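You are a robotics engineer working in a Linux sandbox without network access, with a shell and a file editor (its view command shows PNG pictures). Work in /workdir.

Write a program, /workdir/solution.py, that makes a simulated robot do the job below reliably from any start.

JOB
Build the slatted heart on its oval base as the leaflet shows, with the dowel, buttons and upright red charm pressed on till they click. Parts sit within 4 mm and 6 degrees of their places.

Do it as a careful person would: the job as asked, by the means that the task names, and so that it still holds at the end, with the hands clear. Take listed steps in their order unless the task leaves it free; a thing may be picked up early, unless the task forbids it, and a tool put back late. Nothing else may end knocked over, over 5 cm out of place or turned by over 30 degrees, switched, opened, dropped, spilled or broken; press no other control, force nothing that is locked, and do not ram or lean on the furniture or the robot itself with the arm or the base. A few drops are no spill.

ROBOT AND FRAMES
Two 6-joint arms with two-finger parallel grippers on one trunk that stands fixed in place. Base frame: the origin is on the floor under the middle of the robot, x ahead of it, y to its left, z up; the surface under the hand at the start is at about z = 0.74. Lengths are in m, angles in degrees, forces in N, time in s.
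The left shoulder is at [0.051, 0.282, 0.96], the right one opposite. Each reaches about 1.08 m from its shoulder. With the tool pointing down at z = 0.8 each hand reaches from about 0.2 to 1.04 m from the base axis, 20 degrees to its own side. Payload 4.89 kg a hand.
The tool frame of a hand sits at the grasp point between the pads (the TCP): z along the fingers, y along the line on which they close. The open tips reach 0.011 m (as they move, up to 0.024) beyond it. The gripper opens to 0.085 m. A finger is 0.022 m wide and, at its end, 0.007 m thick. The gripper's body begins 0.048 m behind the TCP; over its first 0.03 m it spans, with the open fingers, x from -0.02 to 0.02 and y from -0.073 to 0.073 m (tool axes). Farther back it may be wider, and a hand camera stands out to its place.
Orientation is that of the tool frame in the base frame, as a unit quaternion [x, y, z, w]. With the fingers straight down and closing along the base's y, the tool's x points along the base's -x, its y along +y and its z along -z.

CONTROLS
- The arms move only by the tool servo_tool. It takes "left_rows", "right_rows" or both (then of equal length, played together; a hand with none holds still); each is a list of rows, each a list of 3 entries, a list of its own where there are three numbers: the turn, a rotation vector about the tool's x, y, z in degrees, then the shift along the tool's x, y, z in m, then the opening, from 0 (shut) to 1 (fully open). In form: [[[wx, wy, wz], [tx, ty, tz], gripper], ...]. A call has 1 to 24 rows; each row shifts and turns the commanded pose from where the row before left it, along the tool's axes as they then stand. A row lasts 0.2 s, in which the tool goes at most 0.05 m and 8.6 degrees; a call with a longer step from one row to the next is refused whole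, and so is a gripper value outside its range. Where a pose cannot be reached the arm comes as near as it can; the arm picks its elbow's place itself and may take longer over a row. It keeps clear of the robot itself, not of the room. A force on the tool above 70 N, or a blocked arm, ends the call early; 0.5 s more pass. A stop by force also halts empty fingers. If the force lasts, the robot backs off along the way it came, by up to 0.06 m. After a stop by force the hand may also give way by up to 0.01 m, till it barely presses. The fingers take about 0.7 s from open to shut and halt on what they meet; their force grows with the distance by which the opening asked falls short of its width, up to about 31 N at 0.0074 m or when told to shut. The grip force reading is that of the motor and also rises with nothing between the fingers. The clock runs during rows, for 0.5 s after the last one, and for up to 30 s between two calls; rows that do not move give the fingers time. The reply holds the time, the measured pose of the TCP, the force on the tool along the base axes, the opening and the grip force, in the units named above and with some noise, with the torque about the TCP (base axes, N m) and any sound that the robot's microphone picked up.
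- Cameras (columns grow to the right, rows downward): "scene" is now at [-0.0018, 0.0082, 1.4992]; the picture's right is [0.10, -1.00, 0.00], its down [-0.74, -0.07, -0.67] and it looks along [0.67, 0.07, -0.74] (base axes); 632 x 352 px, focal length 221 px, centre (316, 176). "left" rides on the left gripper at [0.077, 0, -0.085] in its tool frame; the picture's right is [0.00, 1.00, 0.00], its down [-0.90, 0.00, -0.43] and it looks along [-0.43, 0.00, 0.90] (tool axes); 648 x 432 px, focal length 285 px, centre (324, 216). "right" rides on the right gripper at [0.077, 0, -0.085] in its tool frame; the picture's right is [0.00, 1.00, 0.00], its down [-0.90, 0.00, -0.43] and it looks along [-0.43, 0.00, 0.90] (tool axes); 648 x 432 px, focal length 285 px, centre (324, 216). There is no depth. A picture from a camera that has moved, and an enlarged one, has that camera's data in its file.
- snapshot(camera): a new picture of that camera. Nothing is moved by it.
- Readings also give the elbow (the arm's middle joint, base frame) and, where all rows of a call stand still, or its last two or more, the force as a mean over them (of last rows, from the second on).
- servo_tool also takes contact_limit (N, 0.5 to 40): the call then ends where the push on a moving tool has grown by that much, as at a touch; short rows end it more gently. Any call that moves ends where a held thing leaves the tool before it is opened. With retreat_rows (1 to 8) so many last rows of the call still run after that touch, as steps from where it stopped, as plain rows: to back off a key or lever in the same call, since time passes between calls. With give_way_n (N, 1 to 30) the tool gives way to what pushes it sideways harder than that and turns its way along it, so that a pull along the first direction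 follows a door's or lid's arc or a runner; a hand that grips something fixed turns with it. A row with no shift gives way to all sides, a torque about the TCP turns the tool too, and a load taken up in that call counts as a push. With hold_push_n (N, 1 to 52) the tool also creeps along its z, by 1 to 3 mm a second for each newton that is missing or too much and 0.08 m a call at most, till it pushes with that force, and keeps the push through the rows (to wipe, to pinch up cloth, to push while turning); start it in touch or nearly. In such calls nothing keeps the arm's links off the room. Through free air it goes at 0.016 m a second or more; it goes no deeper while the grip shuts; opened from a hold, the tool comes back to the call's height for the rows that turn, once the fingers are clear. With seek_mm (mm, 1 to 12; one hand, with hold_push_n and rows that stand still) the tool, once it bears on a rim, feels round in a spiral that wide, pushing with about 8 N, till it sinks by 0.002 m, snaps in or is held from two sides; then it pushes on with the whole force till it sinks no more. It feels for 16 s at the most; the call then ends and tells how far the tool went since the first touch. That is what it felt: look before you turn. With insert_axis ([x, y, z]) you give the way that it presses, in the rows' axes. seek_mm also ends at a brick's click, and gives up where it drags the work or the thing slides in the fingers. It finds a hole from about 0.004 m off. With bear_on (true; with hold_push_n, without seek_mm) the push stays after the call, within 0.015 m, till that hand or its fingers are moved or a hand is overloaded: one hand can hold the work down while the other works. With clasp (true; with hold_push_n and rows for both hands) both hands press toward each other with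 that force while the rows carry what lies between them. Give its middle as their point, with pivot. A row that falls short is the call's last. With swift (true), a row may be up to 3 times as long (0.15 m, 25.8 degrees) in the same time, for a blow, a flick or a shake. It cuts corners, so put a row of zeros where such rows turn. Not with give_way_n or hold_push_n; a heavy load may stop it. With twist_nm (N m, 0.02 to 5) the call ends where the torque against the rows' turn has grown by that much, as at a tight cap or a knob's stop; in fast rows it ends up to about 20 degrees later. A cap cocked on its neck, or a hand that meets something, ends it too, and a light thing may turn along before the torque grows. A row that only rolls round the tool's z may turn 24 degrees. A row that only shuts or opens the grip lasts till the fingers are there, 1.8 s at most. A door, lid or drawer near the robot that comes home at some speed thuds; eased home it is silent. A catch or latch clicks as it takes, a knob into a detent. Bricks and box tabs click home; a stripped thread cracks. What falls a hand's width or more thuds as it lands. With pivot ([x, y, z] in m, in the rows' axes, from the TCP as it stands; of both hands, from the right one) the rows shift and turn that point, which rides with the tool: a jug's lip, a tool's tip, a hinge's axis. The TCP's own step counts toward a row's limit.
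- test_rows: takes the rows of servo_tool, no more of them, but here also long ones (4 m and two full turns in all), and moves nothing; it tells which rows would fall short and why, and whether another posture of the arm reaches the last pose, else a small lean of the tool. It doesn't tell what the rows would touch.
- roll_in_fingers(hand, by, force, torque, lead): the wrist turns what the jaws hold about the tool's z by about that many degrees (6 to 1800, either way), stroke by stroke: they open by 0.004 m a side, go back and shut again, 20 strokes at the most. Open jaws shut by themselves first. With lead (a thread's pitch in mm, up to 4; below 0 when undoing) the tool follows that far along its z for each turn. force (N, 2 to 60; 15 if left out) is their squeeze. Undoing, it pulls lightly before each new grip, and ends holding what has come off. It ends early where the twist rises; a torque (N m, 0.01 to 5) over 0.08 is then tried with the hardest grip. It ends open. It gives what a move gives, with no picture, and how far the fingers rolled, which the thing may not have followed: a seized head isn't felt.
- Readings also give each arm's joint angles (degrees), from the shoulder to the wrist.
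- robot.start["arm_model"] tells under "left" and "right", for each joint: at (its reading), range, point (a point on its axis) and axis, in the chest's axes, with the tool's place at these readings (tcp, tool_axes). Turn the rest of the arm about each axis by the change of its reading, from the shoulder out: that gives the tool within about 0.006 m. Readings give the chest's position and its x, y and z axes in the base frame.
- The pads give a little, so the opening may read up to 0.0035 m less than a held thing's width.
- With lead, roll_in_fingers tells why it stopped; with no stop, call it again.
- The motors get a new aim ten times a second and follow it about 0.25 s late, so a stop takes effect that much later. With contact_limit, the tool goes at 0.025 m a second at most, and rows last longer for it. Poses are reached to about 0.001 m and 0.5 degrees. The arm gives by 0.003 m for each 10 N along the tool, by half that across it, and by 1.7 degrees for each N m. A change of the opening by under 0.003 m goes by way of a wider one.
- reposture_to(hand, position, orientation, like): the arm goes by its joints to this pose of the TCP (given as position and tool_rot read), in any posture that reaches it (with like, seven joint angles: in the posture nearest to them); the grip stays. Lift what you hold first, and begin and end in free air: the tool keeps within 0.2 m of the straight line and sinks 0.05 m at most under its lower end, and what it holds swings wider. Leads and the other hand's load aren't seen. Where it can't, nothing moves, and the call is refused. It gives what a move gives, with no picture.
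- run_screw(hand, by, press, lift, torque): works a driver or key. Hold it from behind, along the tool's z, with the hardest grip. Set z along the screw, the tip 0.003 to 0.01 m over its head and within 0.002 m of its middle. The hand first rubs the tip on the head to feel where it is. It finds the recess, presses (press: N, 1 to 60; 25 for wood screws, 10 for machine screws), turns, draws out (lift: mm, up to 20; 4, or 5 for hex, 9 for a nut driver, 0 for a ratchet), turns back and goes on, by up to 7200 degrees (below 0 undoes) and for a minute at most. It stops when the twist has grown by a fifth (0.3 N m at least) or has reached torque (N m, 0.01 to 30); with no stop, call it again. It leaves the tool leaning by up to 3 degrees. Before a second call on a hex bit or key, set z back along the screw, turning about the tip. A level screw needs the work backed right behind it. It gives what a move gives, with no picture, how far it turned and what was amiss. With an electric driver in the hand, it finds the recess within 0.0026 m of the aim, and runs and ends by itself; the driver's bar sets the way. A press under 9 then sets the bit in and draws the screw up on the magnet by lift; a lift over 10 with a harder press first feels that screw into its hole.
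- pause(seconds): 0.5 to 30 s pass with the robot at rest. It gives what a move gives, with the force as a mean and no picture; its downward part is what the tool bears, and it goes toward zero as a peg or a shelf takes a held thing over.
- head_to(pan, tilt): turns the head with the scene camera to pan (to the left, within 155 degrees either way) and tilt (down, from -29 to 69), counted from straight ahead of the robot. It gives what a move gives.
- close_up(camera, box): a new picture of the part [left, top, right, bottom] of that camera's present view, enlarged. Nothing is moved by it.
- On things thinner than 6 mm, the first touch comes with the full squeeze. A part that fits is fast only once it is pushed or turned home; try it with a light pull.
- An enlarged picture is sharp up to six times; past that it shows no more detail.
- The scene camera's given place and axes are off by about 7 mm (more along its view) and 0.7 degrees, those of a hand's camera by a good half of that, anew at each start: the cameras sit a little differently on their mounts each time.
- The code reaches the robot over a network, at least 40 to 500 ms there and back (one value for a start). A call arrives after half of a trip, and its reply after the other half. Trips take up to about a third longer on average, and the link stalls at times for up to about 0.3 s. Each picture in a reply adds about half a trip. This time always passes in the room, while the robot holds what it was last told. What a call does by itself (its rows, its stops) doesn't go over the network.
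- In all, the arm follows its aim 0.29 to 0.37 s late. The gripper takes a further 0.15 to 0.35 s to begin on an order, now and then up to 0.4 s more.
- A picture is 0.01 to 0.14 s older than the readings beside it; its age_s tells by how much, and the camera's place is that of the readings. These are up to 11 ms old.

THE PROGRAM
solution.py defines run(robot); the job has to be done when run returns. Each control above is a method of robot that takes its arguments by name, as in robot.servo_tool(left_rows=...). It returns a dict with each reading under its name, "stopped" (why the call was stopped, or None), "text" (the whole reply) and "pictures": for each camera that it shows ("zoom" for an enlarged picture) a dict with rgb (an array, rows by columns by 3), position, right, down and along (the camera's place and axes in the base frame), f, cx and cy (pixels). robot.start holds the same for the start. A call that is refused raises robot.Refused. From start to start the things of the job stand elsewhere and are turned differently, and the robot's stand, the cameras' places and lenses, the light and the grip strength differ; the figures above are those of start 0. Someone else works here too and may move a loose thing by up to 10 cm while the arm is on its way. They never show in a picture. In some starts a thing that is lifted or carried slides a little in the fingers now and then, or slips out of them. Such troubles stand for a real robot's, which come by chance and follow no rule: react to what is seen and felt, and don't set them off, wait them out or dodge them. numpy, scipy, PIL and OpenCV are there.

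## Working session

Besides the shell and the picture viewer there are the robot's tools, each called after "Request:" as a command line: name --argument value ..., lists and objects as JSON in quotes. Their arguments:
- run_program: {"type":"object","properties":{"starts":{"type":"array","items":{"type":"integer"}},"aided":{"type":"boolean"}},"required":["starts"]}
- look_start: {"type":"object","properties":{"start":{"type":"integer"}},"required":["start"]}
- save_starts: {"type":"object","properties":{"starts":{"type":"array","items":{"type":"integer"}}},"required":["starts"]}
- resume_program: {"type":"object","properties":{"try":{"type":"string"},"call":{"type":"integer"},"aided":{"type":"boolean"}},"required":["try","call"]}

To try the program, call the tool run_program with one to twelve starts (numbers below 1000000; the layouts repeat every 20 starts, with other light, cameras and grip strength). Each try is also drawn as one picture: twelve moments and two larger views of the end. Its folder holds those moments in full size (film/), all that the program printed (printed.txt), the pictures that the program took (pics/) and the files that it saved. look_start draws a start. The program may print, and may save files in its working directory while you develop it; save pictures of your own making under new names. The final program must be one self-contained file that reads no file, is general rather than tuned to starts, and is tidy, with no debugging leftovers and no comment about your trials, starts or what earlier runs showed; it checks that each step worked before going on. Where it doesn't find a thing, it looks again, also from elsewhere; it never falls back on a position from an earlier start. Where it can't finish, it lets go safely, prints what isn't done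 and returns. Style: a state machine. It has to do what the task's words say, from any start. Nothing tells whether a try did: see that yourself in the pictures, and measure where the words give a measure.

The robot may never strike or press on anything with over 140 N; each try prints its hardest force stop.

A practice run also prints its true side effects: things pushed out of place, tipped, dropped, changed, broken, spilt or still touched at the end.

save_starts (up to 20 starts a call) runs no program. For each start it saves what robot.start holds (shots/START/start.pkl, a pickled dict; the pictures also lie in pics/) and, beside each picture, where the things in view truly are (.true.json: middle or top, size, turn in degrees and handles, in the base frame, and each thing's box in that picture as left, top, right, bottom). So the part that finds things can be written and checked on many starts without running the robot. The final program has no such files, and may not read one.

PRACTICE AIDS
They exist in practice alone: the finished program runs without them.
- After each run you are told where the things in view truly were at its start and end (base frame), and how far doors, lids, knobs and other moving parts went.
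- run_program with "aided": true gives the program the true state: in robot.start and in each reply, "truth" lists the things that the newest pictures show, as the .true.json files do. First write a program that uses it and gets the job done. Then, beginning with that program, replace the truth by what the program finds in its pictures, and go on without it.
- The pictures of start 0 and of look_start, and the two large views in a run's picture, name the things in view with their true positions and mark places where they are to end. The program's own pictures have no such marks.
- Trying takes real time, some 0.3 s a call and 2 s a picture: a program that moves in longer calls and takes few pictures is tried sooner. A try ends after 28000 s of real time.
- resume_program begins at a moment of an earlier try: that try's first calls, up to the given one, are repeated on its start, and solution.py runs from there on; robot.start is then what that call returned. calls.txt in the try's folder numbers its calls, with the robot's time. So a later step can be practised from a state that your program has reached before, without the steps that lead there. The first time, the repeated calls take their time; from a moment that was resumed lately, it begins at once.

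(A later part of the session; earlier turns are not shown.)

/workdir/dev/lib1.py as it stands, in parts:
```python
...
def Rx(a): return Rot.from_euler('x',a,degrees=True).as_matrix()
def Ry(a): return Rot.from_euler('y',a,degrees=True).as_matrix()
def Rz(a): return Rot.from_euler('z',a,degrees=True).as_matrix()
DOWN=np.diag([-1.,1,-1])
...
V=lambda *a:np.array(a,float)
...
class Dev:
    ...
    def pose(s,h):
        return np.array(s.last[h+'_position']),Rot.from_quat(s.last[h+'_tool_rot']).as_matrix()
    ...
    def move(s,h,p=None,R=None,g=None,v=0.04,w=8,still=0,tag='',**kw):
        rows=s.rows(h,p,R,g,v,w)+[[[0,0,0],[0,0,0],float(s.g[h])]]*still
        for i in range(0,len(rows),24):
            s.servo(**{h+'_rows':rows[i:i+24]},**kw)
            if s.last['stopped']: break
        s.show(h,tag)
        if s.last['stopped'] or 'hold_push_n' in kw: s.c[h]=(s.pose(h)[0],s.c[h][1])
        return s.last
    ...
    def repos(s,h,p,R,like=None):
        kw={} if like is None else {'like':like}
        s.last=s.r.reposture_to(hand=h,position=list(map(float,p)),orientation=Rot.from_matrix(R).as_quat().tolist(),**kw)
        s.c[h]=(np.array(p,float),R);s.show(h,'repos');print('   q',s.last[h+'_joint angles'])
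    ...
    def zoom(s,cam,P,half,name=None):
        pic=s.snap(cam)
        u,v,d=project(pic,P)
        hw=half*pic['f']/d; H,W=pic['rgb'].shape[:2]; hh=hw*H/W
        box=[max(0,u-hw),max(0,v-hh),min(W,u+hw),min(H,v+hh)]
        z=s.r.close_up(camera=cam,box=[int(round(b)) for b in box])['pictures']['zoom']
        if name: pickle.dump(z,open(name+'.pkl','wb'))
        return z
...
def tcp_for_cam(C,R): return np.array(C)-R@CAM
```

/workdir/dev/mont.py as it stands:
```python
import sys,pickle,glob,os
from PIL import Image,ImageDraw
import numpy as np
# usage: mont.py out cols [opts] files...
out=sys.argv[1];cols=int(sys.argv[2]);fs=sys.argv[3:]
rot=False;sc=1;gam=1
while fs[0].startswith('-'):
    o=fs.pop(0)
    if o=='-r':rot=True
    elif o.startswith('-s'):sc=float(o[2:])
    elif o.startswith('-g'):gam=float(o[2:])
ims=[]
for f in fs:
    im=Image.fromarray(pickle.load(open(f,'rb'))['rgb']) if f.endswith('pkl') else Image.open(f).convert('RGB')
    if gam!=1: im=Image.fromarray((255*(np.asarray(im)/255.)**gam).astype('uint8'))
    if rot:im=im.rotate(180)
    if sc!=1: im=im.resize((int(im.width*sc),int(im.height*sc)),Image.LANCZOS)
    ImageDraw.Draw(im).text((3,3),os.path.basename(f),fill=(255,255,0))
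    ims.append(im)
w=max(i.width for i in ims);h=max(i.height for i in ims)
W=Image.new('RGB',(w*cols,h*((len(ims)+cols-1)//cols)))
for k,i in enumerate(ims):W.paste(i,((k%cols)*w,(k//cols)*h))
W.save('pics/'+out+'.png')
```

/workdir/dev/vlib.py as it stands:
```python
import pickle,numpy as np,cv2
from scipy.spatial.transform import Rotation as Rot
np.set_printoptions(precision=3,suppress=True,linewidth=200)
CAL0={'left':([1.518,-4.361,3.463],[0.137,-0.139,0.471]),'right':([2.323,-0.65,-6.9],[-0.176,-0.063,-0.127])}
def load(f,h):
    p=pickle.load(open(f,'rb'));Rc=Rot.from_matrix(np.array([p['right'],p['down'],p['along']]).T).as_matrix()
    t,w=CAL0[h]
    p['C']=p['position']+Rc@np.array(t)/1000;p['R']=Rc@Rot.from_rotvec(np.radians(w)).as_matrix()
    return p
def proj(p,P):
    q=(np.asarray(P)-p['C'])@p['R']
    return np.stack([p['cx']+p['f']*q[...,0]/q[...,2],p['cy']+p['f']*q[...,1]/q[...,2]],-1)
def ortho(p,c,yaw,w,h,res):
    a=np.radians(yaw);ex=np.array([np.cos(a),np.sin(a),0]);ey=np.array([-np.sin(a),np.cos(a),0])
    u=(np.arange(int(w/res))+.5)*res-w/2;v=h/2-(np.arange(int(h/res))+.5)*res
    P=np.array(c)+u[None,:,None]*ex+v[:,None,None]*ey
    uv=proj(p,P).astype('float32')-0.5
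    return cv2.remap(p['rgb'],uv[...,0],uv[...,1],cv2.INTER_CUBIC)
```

```bash
cd /workdir; D=$(ls -d runs/* | tail -1); grep TOUCH $D/printed.txt;  python3 dev/mont.py m 3 -r -g0.8 $D/g?.pkl
```

```text
TOUCH 1 t=148.8 r [ 0.6199 -0.2705  0.7554] e[-0.1 -0.5  3.4] r[0.1 0.  0.3] F[-1.3, -0.01, 4.96] M[0.01, -0.03, 0.0] gap 0.0857 1.9  
TOUCH 0.8 t=153.1 r [ 0.6201 -0.2698  0.7616] e[0.1 0.2 1.8] r[ 0.  -0.1  0.3] F[-0.74, -1.04, 3.18] M[-0.01, 0.08, -0.04] gap 0.0687 0.5  
TOUCH 0.6 t=157.4 r [ 0.62   -0.2696  0.7656] e[0.  0.4 3.2] r[ 0.  -0.1  0.3] F[-1.67, 0.03, 6.11] M[-0.02, 0.07, -0.05] gap 0.0507 0.2  
TOUCH 0.4 t=161.5 r [ 0.6198 -0.2698  0.7682] e[-0.2  0.2  4.3] r[0.  0.  0.3] F[-2.31, -0.33, 8.78] M[-0.01, 0.05, 0.03] gap 0.0342 0.1  
TOUCH 0.3 t=166.4 r [ 0.6198 -0.2704  0.7687] e[-0.2 -0.4  4.3] r[0.  0.  0.3] F[-1.37, -1.31, 7.72] M[-0.03, 0.06, 0.04] gap 0.026 0.2  
TOUCH 0.2 t=171.5 r [ 0.6197 -0.2703  0.7692] e[-0.3 -0.3  4.5] r[0.  0.  0.3] F[-1.91, -0.32, 7.23] M[0.0, 0.06, 0.02] gap 0.0172 0.1  
TOUCH 0 t=175.6 r [ 0.6193 -0.2702  0.7689] e[-0.7 -0.2  3.9] r[0.  0.  0.3] F[-1.72, -0.24, 7.37] M[0.03, 0.02, -0.05] gap 0.0002 21.2  
```

View /workdir/pics/m.png

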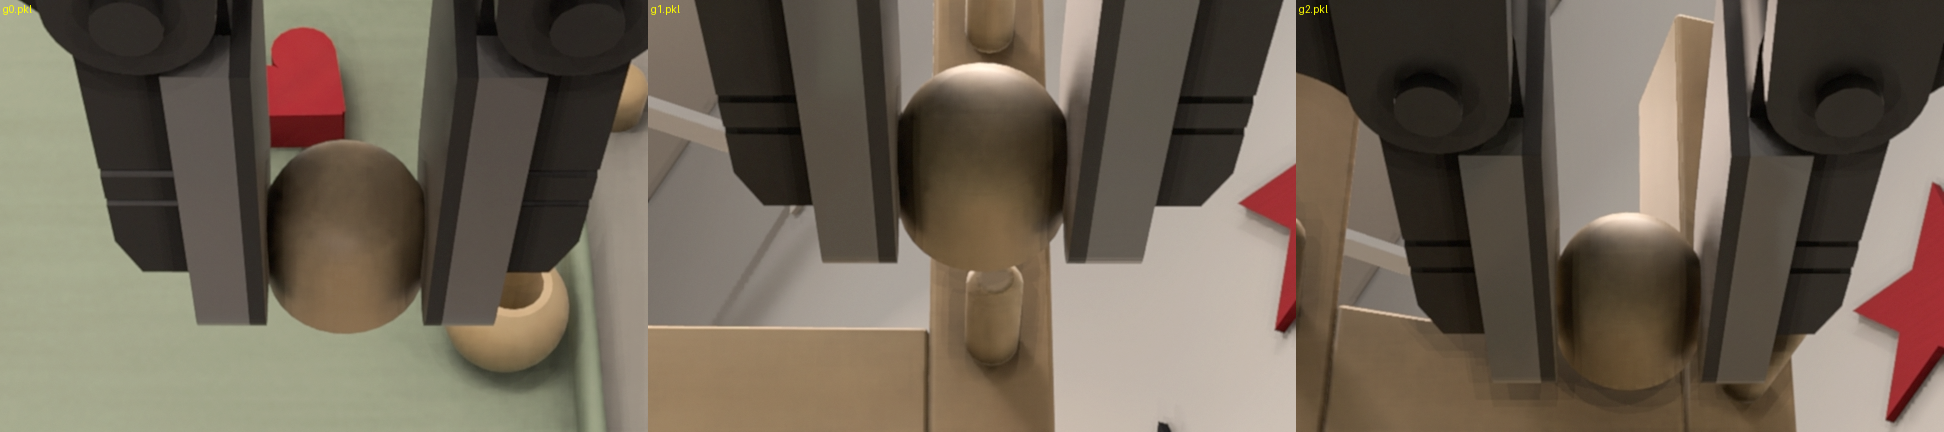

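```bash
cd /workdir; cat > dev/kin.py <<'E'
def ik(hand,p,R,flip=False):
    m=-1.0 if hand=='left' else 1.0
    M=np.array([1,m,1.]);z=R[:,2]*M;x=R[:,0]*M
    W=np.array(p)*M-0.242*z-np.array([0.06,-0.42,0.96])
    rho=np.hypot(W[0],W[1])
    if rho<0.15:return None
    q1=np.arctan2(W[1],W[0])-np.arcsin(0.134/rho)
    er=np.array([np.cos(q1),np.sin(q1),0]);el=np.array([-er[1],er[0],0])
    s=-1 if flip else 1
    q6=s*np.arccos(np.clip(z@el,-1,1));n=s*np.cross(z,el);n/=np.linalg.norm(n)
    Q=W-0.1*n;r,h=Q@er,Q[2]
    c=(r*r+h*h-0.425**2-0.392**2)/(2*0.425*0.392)
    if abs(c)>1:return None
    q4=np.arccos(c);q2=np.arctan2(r,h)-np.arctan2(0.392*np.sin(q4),0.425+0.392*c)
    q5=q2+q4-np.arctan2(-n[2],n@er);q7=np.arctan2(np.cross(-n,x)@z,-n@x)
    q=np.degrees([q1,q2,0,q4,q5,q6,q7]);q[4]=(q[4]+76)%360-76
    return q
E
cat > dev/e10.py <<'E'
def run(robot):
    d=Dev(robot)
    for h in('left','right'): print(ik(h,*d.pose(h)),robot.start[h+'_joint angles'])
    # finger pictures
    for h,sg in(('left',1),('right',-1)):
        d.move(h,V(0.55,0.1*sg,0.92)+V(0,0.2*sg,0.1),DOWN)
    def rec(h,name,box):
        z=robot.close_up(camera=h,box=box)['pictures']['zoom'];z['last']={k:v for k,v in d.last.items() if k not in('pictures','truth')}
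        pickle.dump(z,open(name+'.pkl','wb'))
    d.move('right',V(0.62,-0.55,0.9),DOWN,still=3)
    for g in(1,0.5,0.2):
        d.move('right',g=g,still=6)
        rec('right',f'fing{g}',[174,215,474,415])
    # the right gripper seen by the left camera
    P=V(0.55,-0.1,1.0)
    d.move('right',P,DOWN,g=0.8,still=3)
    R=Rx(-90)@Rz(90)@DOWN
    R=Rx(-75)@Rz(90)@DOWN
    al=R@V(-0.43,0,0.9)
    d.move('left',tcp_for_cam(P+V(0,0,0.1)+V(0,0.42,0),R),R,still=3);print(d.last['left_joint angles'])
    z=d.zoom('left',P+V(0,0,0.11),0.26,'side')
    d.move('right',P,Rz(90)@DOWN,g=0.8,still=3)
    z=d.zoom('left',P+V(0,0,0.11),0.26,'front8')
    d.move('right',P,Rz(90)@DOWN,g=0.25,still=6)
    z=d.zoom('left',P+V(0,0,0.11),0.26,'front2')
    d.move('right',V(0.5,-0.45,1.05),DOWN)
    d.move('left',V(0.5,0.3,1.0),DOWN)
    for roll in(90,-90):
        R=Ry(-90)@Rz(roll)@DOWN
        for x in(0.52,):
            p=V(x,0.05,0.95);q=ik('left',p,R,True);print('want',q)
            try:
                t=d.last['time'];d.repos('left',p,R,q.tolist())
                for xx in(0.45,0.4,0.35,0.3):
                    for yy in(0.05,-0.13,0.16):
                        rows=d.rows('left',V(xx,yy,0.87),R);d.c['left']=(p,R)
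                        print(xx,yy,robot.test_rows(left_rows=rows)['text'])
                d.move('left',V(0.45,0.05,0.87),R,still=2)
                robot.snapshot(camera='scene')
                d.move('left',p,R,still=2)
                q=ik('left',V(0.5,0.3,0.95),DOWN)
                d.repos('left',V(0.5,0.3,0.95),DOWN,q.tolist())
            except robot.Refused as e: print('refused',e)
    robot.head_to(pan=0,tilt=69);robot.snapshot(camera='scene')
E
cat dev/lib1.py dev/kin.py dev/e10.py > solution.py
```

```text
(no output)
```

Request:
run_program --starts '[0]'

```text
start 0: the program ran to its end; ended at 77 s after 57 calls; force stops 0; side effects: none; picture: runs/012_start0/film.png
truly, at the start (base frame, m): oval base middle [0.709, 0.045, 0.749], turned 173.0 degrees; large bead middle [0.658, -0.363, 0.757], turned -70.0 degrees; large bead middle [0.863, -0.278, 0.752], turned 15.0 degrees; large bead middle [0.517, -0.05, 0.752], turned 122.0 degrees; batten frame middle [0.715, -0.169, 0.761], turned 73.0 degrees; white slat middle [0.766, 0.333, 0.756], turned -95.0 degrees; blue slat middle [0.631, 0.345, 0.756], turned -95.0 degrees; purple slat middle [0.692, 0.339, 0.76], turned -95.0 degrees; black slat middle [0.561, 0.351, 0.756], turned -95.0 degrees; square dowel middle [0.8, -0.34, 0.844], turned -90.0 degrees; wooden button middle [0.864, -0.043, 0.747], turned 93.0 degrees; wooden button middle [0.56, -0.322, 0.752], turned -54.0 degrees; wooden button middle [0.733, -0.398, 0.747], turned -170.0 degrees; wooden button middle [0.948, -0.344, 0.747], turned -29.0 degrees; wooden button middle [0.826, -0.219, 0.752], turned -159.0 degrees; wooden button middle [0.589, -0.014, 0.747], turned -173.0 degrees
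truly, at the end (base frame, m): oval base middle [0.709, 0.045, 0.749], turned 173.0 degrees; large bead middle [0.658, -0.363, 0.757], turned -70.0 degrees; large bead middle [0.863, -0.278, 0.752], turned 15.0 degrees; large bead middle [0.517, -0.05, 0.752], turned 122.0 degrees; batten frame middle [0.715, -0.169, 0.761], turned 73.0 degrees; white slat middle [0.766, 0.333, 0.756], turned -95.0 degrees; blue slat middle [0.631, 0.345, 0.756], turned -95.0 degrees; purple slat middle [0.692, 0.339, 0.76], turned -95.0 degrees; black slat middle [0.561, 0.351, 0.756], turned -95.0 degrees; square dowel middle [0.8, -0.34, 0.844], turned -90.0 degrees; wooden button middle [0.864, -0.043, 0.747], turned 93.0 degrees; wooden button middle [0.56, -0.322, 0.752], turned -54.0 degrees; wooden button middle [0.948, -0.344, 0.747], turned -29.0 degrees; wooden button middle [0.826, -0.219, 0.752], turned -159.0 degrees; wooden button middle [0.589, -0.014, 0.747], turned -173.0 degrees; wooden button middle [0.605, -0.143, 0.752], turned 151.0 degrees
 r[-0.   0.1 -0.1] F[-0.49, -0.3, -0.18] M[0.05, -0.04, 0.0] gap 0.0852 0.0  
 t=51.5 l [0.5193 0.0497 0.9509] e[-0.7 -0.3  0.9] r[-0.   0.1 -0.1] F[0.28, 0.22, 0.13] M[0.01, 0.0, -0.01] gap 0.0852 0.2  
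repos t=56.9 l [0.5002 0.3002 0.9499] e[ 0.2  0.2 -0.1] r[-0.1  0.1  0.1] F[-0.3, -0.4, -0.4] M[0.0, 0.02, -0.02] gap 0.0852 0.0  
   q [-1.9, -0.6, 0.0, 120.1, 119.4, 89.9, -1.8]
want [  41.3123   22.134     0.      118.6433   50.7772 -131.3123   90.    ]
repos t=62.3 l [0.5202 0.0501 0.95  ] e[0.2 0.1 0. ] r[-0.2 -0.2 -0.1] F[-0.2, -0.2, 0.4] M[0.01, -0.01, 0.01] gap 0.0852 0.1  
   q [41.2, 22.1, 0.0, 118.8, 51.1, -131.1, 90.0]
0.45 0.05 every row is in reach
0.45 -0.13 left hand would fall short: row 6 (row 6: the arm would meet the robot's body; short by 0.006 m and 0.0 degrees; another posture of the arm reaches the last pose)
0.45 0.16 every row is in reach
0.4 0.05 every row is in reach
0.4 -0.13 left hand would fall short: row 5, 6 (row 5: the arm would meet the robot's body; short by 0.017 m and 0.0 degrees; no clear posture reaches the last pose from here; it does with the tool turned by [0.0, 0.0, -15.0] degrees about the base axes)
0.4 0.16 every row is in reach
0.35 0.05 every row is in reach
0.35 -0.13 left hand would fall short: row 5, 6, 7 (row 5: the arm would meet the robot's body; short by 0.025 m and 0.0 degrees; no clear posture reaches the last pose from here; it does with the tool turned by [0.0, 0.0, -15.0] degrees about the base axes)
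0.35 0.16 every row is in reach
0.3 0.05 left hand would fall short: row 5, 6 (row 5: the arm would meet the robot's body; short by 0.013 m and 0.0 degrees; no clear posture reaches the last pose from here; it does with the tool turned by [0.0, 0.0, -15.0] degrees about the base axes)
0.3 -0.13 left hand would fall short: row 5, 6, 7, 8 (row 5: the arm would meet the robot's body; short by 0.031 m and 0.0 degrees; no clear posture reaches the last pose from here; it does with the tool turned by [0.0, 11.0, 11.0] degrees about the base axes)
0.3 0.16 every row is in reach
 t=67.3 l [0.4495 0.0508 0.8699] e[-0.5  0.8 -0.1] r[-0.2 -0.2 -0.1] F[-0.46, 0.17, 0.11] M[-0.02, 0.0, -0.01] gap 0.0852 0.0  
 t=69.5 l [0.5189 0.0503 0.9494] e[-1.1  0.3 -0.6] r[-0.2 -0.2 -0.1] F[-0.09, -0.04, 0.17] M[-0.01, 0.01, 0.04] gap 0.0852 0.1  
repos t=74.9 l [0.4997 0.2996 0.9502] e[-0.3 -0.4  0.2] r[-0.1 -0.1  0.1] F[0.7, -0.4, -0.2] M[-0.01, 0.01, 0.01] gap 0.0852 0.0  
   q [-1.8, -0.8, 0.0, 120.3, 119.6, 89.9, -1.8]
```

```bash
cd /workdir; D=$(ls -d runs/* | tail -1); head -28 $D/printed.txt | cut -c1-150; ls $D/pics | grep scene.png; python3 dev/mont.py m 3 -g0.7 $D/fing*.pkl $(ls $D/pics/*scene.png | tail -3)
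cat > dev/meas3.py <<'E'
import sys;sys.path.insert(0,'dev')
from vlib import *
from PIL import Image,ImageDraw
def ortho3(p,c,ex,ey,w,h,res):
    u=(np.arange(int(w/res))+.5)*res-w/2;v=h/2-(np.arange(int(h/res))+.5)*res
    P=np.array(c)+u[None,:,None]*ex+v[:,None,None]*ey
    uv=proj(p,P).astype('float32')-0.5
    return cv2.remap(p['rgb'],uv[...,0],uv[...,1],cv2.INTER_CUBIC)
W=Image.new('RGB',(1800,760))
for k,n in enumerate(('side','front8','front2')):
    p=load(sys.argv[1]+'/'+n+'.pkl','left')
    o=ortho3(p,[0.55,-0.1,1.13],np.array([1.,0,0]),np.array([0,0,1.]),0.3,0.38,0.0005)
    im=Image.fromarray((255*(o/255.)**0.55).astype('uint8'));d=ImageDraw.Draw(im)
    for x in range(-140,340,20):
        u=(x+150)*2;d.line([u,0,u,760],fill=(255,255,0) if x==0 else (150,150,60));d.text((u+1,8),f'{x}',fill='red')
        v=(320-x)*2;d.line([0,v,600,v],fill=(255,255,0) if x==0 else (150,150,60));d.text((9,v-10),f'{x}',fill='red')
    W.paste(im,(600*k,0))
W.save('pics/m2.png')
E
python3 dev/meas3.py $D
```

```text
[  3.8672   8.4231   0.     100.1435 108.5666  90.       3.8672] [3.9, 8.4, 0.0, 100.1, 108.6, 90.0, 3.9]
[  7.3808  -1.7935   0.     100.5375  98.744   90.       7.3808] [7.4, -1.8, 0.0, 100.6, 98.8, 90.0, 7.4]
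 t=1.1 l [0.55   0.3002 1.0199] e[ 0.   0.2 -0.1] r[-0.2 -0.1  0. ] F[0.2, 0.3, -0.4] M[0.02, 0.01, -0.03] gap 0.0852 0.0  
 t=2.6 r [ 0.5498 -0.2999  1.0193] e[-0.2  0.1 -0.7] r[0.1 0.1 0. ] F[0.4, 0.1, 0.2] M[-0.04, -0.03, 0.0] gap 0.0851 0.0  
 t=5.6 r [ 0.6195 -0.5493  0.8991] e[-0.5  0.7 -0.9] r[0. 0. 0.] F[0.49, -0.57, -0.27] M[0.01, -0.02, -0.01] gap 0.0851 0.0  
 t=7.9 r [ 0.6195 -0.5492  0.8991] e[-0.5  0.8 -0.9] r[0. 0. 0.] F[-0.21, -0.23, -0.22] M[-0.05, 0.0, -0.01] gap 0.0851 0.0  
 t=11.1 r [ 0.6195 -0.5492  0.8991] e[-0.5  0.8 -0.9] r[0. 0. 0.] F[-0.18, -0.17, -0.22] M[0.0, 0.03, 0.0] gap 0.0429 0.1  
 t=14.3 r [ 0.6195 -0.5492  0.8991] e[-0.5  0.8 -0.9] r[0. 0. 0.] F[0.03, -0.08, -0.09] M[-0.02, -0.05, 0.0] gap 0.017 0.0  
 t=18.5 r [ 0.5489 -0.1002  0.9996] e[-1.1 -0.2 -0.4] r[0. 0. 0.] F[-0.38, 0.47, -0.17] M[-0.02, -0.02, 0.0] gap 0.068 0.0  
 t=22.7 l [0.5501 0.258  1.0033] e[ 0.1  0.2 -0.3] r[-0.   0.2  0.1] F[0.14, -0.33, -0.02] M[0.01, 0.0, 0.03] gap 0.0852 0.1  
[-24.0, 13.6, 0.0, 111.2, 68.2, 28.0, 30.3]
 t=27.4 r [ 0.5501 -0.0998  0.9988] e[ 0.1  0.2 -1.2] r[0.1 0.1 0. ] F[-0.01, -0.11, -0.18] M[0.0, 0.0, 0.02] gap 0.068 0.0  
 t=31.2 r [ 0.5501 -0.0997  0.9989] e[ 0.1  0.3 -1.1] r[0.1 0.1 0. ] F[-0.08, 0.09, -0.01] M[-0.02, -0.02, -0.02] gap 0.0212 0.0  
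 t=35.3 r [ 0.5006 -0.4506  1.0498] e[ 0.6 -0.6 -0.2] r[ 0.3  0.1 -0.2] F[-0.7, 0.7, -0.4] M[0.0, -0.03, -0.01] gap 0.0212 0.0  
 t=39.0 l [0.4999 0.3005 1.0003] e[-0.1  0.5  0.3] r[-0.2  0.  -0.1] F[-0.3, -0.5, 0.7] M[0.01, 0.0, 0.03] gap 0.0852 0.1  
want [  41.3123   22.134     0.      118.6433   50.7772 -131.3123  -90.    ]
repos t=44.3 l [0.5202 0.0502 0.9494] e[ 0.2  0.2 -0.6] r[-0.   0.2  0. ] F[0.0, 1.1, -0.2] M[-0.04, 0.0, 0.02] gap 0.0852 0.2  
   q [41.2, 22.1, 0.0, 118.6, 50.5, -131.2, -89.9]
0.45 0.05 every row is in reach
0.45 -0.13 left hand would fall short: row 6 (row 6: the arm would meet the robot's body; short by 0.004 m and 0.0 degrees; another posture of the arm
0.45 0.16 every row is in reach
0.4 0.05 every row is in reach
0.4 -0.13 left hand would fall short: row 5, 6 (row 5: the arm would meet the robot's body; short by 0.017 m and 0.0 degrees; no clear posture reaches
0.4 0.16 every row is in reach
0.35 0.05 every row is in reach
0.35 -0.13 left hand would fall short: row 5, 6, 7 (row 5: the arm would meet the robot's body; short by 0.025 m and 0.0 degrees; no clear posture rea
0.35 0.16 every row is in reach
0.3 0.05 left hand would fall short: row 5, 6 (row 5: the arm would meet the robot's body; short by 0.012 m and 0.0 degrees; no clear posture reaches 
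000_scene.png
042_scene.png
062_scene.png
067_scene.png
```

View /workdir/pics/m.png

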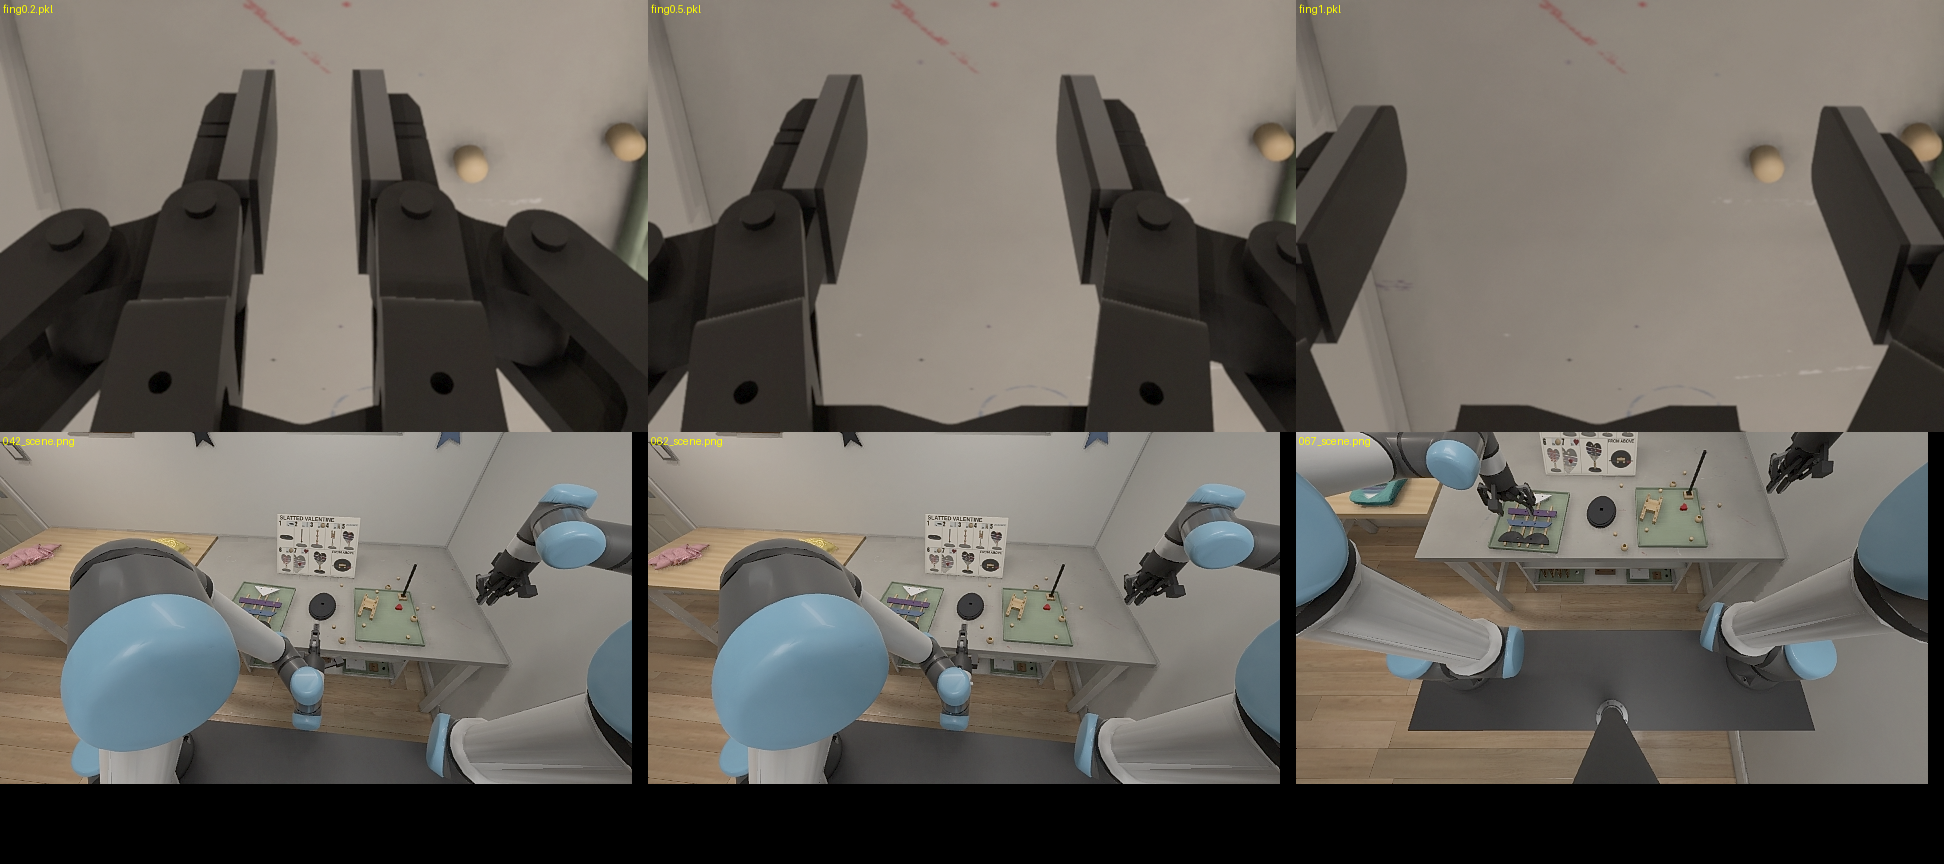

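View /workdir/pics/m2.png

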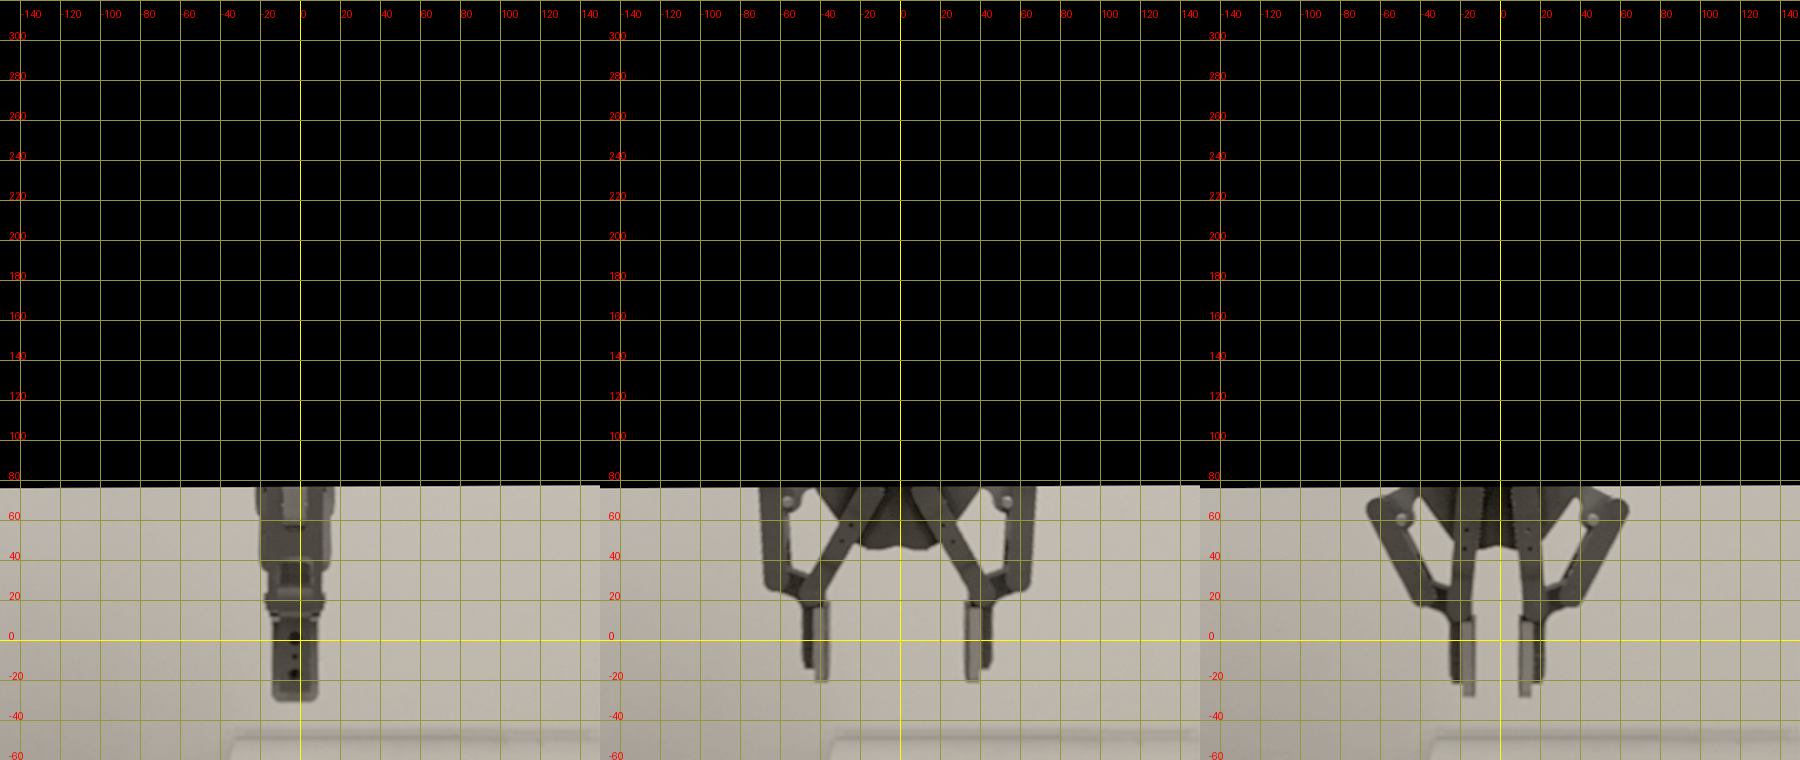

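```bash
cd /workdir; ls; ls dev runs; cat dev/lib1.py; cat dev/kin.py
```

```text
dev
pics
runs
shots
solution.py
start0
tmp_sheet.py
dev:
ba1.py
e1.py
e10.py
e2.py
e3.py
e4.py
e5.py
e6.py
e7.py
e8.py
e9.py
kin.py
lib0.py
lib1.py
meas1.py
meas2.py
meas3.py
mont.py
truth_table.py
vlib.py

runs:
002_start0
003_start0
004_start0
005_start0
006_start0
007_start0
008_start0
009_start0
010_start0
011_start0
012_start0
import numpy as np,pickle
from scipy.spatial.transform import Rotation as Rot
np.set_printoptions(precision=4,suppress=True,linewidth=200)
def Rx(a): return Rot.from_euler('x',a,degrees=True).as_matrix()
def Ry(a): return Rot.from_euler('y',a,degrees=True).as_matrix()
def Rz(a): return Rot.from_euler('z',a,degrees=True).as_matrix()
DOWN=np.diag([-1.,1,-1])
CAM=np.array([0.077,0,-0.085])
V=lambda *a:np.array(a,float)
KNOWN={'stopped','time','pictures','text','chest position','chest axes','head pan, tilt','truth'}
class Dev:
    def __init__(s,robot):
        s.r=robot; s.last=robot.start
        s.g={h:min(1,s.last[h+'_finger_gap']/0.085) for h in('left','right')}
        s.c={h:s.pose(h) for h in('left','right')}
        s.n=0
    def pose(s,h):
        return np.array(s.last[h+'_position']),Rot.from_quat(s.last[h+'_tool_rot']).as_matrix()
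    def rows(s,h,p,R,g=None,v=0.04,w=8):
        p0,R0=s.c[h]
        if R is None:R=R0
        if p is None:p=p0
        p=np.array(p,float)
        rv=Rot.from_matrix(R0.T@R).as_rotvec()
        n=int(max(1,np.ceil(np.linalg.norm(p-p0)/v-1e-6),np.ceil(np.degrees(np.linalg.norm(rv))/w)))
        if g is not None:s.g[h]=g
        out=[];Rc=R0
        for i in range(n):
            out.append([np.degrees(rv/n).tolist(),(Rc.T@(p-p0)/n).tolist(),float(s.g[h])])
            Rc=Rc@Rot.from_rotvec(rv/n).as_matrix()
        s.c[h]=(p,R)
        return out
    def show(s,h,tag=''):
        pp,RR=s.pose(h);p,R=s.c[h];L=s.last
        ex={k:v for k,v in L.items() if k not in KNOWN and not k.startswith('left_') and not k.startswith('right_') and 'joints allow' not in k}
        print(f"{tag} t={L['time']} {h[0]} {pp} e{(1000*(pp-p)).round(1)} r{np.degrees(Rot.from_matrix(RR@R.T).as_rotvec()).round(1)} F{L.get(h+'_mean force',L[h+'_wrist_force'])} M{L[h+'_moment']} gap {L[h+'_finger_gap']} {L[h+'_grip_force']}",L['stopped'] or '',ex or '')
    def servo(s,**kw):
        s.last=s.r.servo_tool(**kw); return s.last
    def move(s,h,p=None,R=None,g=None,v=0.04,w=8,still=0,tag='',**kw):
        rows=s.rows(h,p,R,g,v,w)+[[[0,0,0],[0,0,0],float(s.g[h])]]*still
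        for i in range(0,len(rows),24):
            s.servo(**{h+'_rows':rows[i:i+24]},**kw)
            if s.last['stopped']: break
        s.show(h,tag)
        if s.last['stopped'] or 'hold_push_n' in kw: s.c[h]=(s.pose(h)[0],s.c[h][1])
        return s.last
    def by(s,h,d,**kw): return s.move(h,s.c[h][0]+np.array(d),**kw)
    def grip(s,h,g): s.move(h,g=g,tag='grip')
    def repos(s,h,p,R,like=None):
        kw={} if like is None else {'like':like}
        s.last=s.r.reposture_to(hand=h,position=list(map(float,p)),orientation=Rot.from_matrix(R).as_quat().tolist(),**kw)
        s.c[h]=(np.array(p,float),R);s.show(h,'repos');print('   q',s.last[h+'_joint angles'])
    def snap(s,cam): return s.r.snapshot(camera=cam)['pictures'][cam]
    def zoom(s,cam,P,half,name=None):
        pic=s.snap(cam)
        u,v,d=project(pic,P)
        hw=half*pic['f']/d; H,W=pic['rgb'].shape[:2]; hh=hw*H/W
        box=[max(0,u-hw),max(0,v-hh),min(W,u+hw),min(H,v+hh)]
        z=s.r.close_up(camera=cam,box=[int(round(b)) for b in box])['pictures']['zoom']
        if name: pickle.dump(z,open(name+'.pkl','wb'))
        return z
    def truth(s,*names):
        r=s.r.snapshot(camera='scene')
        for o in r.get('truth',[]):
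            if any(n in o['name'] for n in names): print('   TRUE',o['name'],o['centre'],o['yaw'],o['tilt'],o['foot_top_z'])
def project(pic,P):
    d=np.array(P)-pic['position'];z=d@pic['along']
    return pic['cx']+pic['f']*(d@pic['right'])/z,pic['cy']+pic['f']*(d@pic['down'])/z,z
def tcp_for_cam(C,R): return np.array(C)-R@CAM
def ik(hand,p,R,flip=False):
    m=-1.0 if hand=='left' else 1.0
    M=np.array([1,m,1.]);z=R[:,2]*M;x=R[:,0]*M
    W=np.array(p)*M-0.242*z-np.array([0.06,-0.42,0.96])
    rho=np.hypot(W[0],W[1])
    if rho<0.15:return None
    q1=np.arctan2(W[1],W[0])-np.arcsin(0.134/rho)
    er=np.array([np.cos(q1),np.sin(q1),0]);el=np.array([-er[1],er[0],0])
    s=-1 if flip else 1
    q6=s*np.arccos(np.clip(z@el,-1,1));n=s*np.cross(z,el);n/=np.linalg.norm(n)
    Q=W-0.1*n;r,h=Q@er,Q[2]
    c=(r*r+h*h-0.425**2-0.392**2)/(2*0.425*0.392)
    if abs(c)>1:return None
    q4=np.arccos(c);q2=np.arctan2(r,h)-np.arctan2(0.392*np.sin(q4),0.425+0.392*c)
    q5=q2+q4-np.arctan2(-n[2],n@er);q7=np.arctan2(np.cross(-n,x)@z,-n@x)
    q=np.degrees([q1,q2,0,q4,q5,q6,q7]);q[4]=(q[4]+76)%360-76
    return q
```

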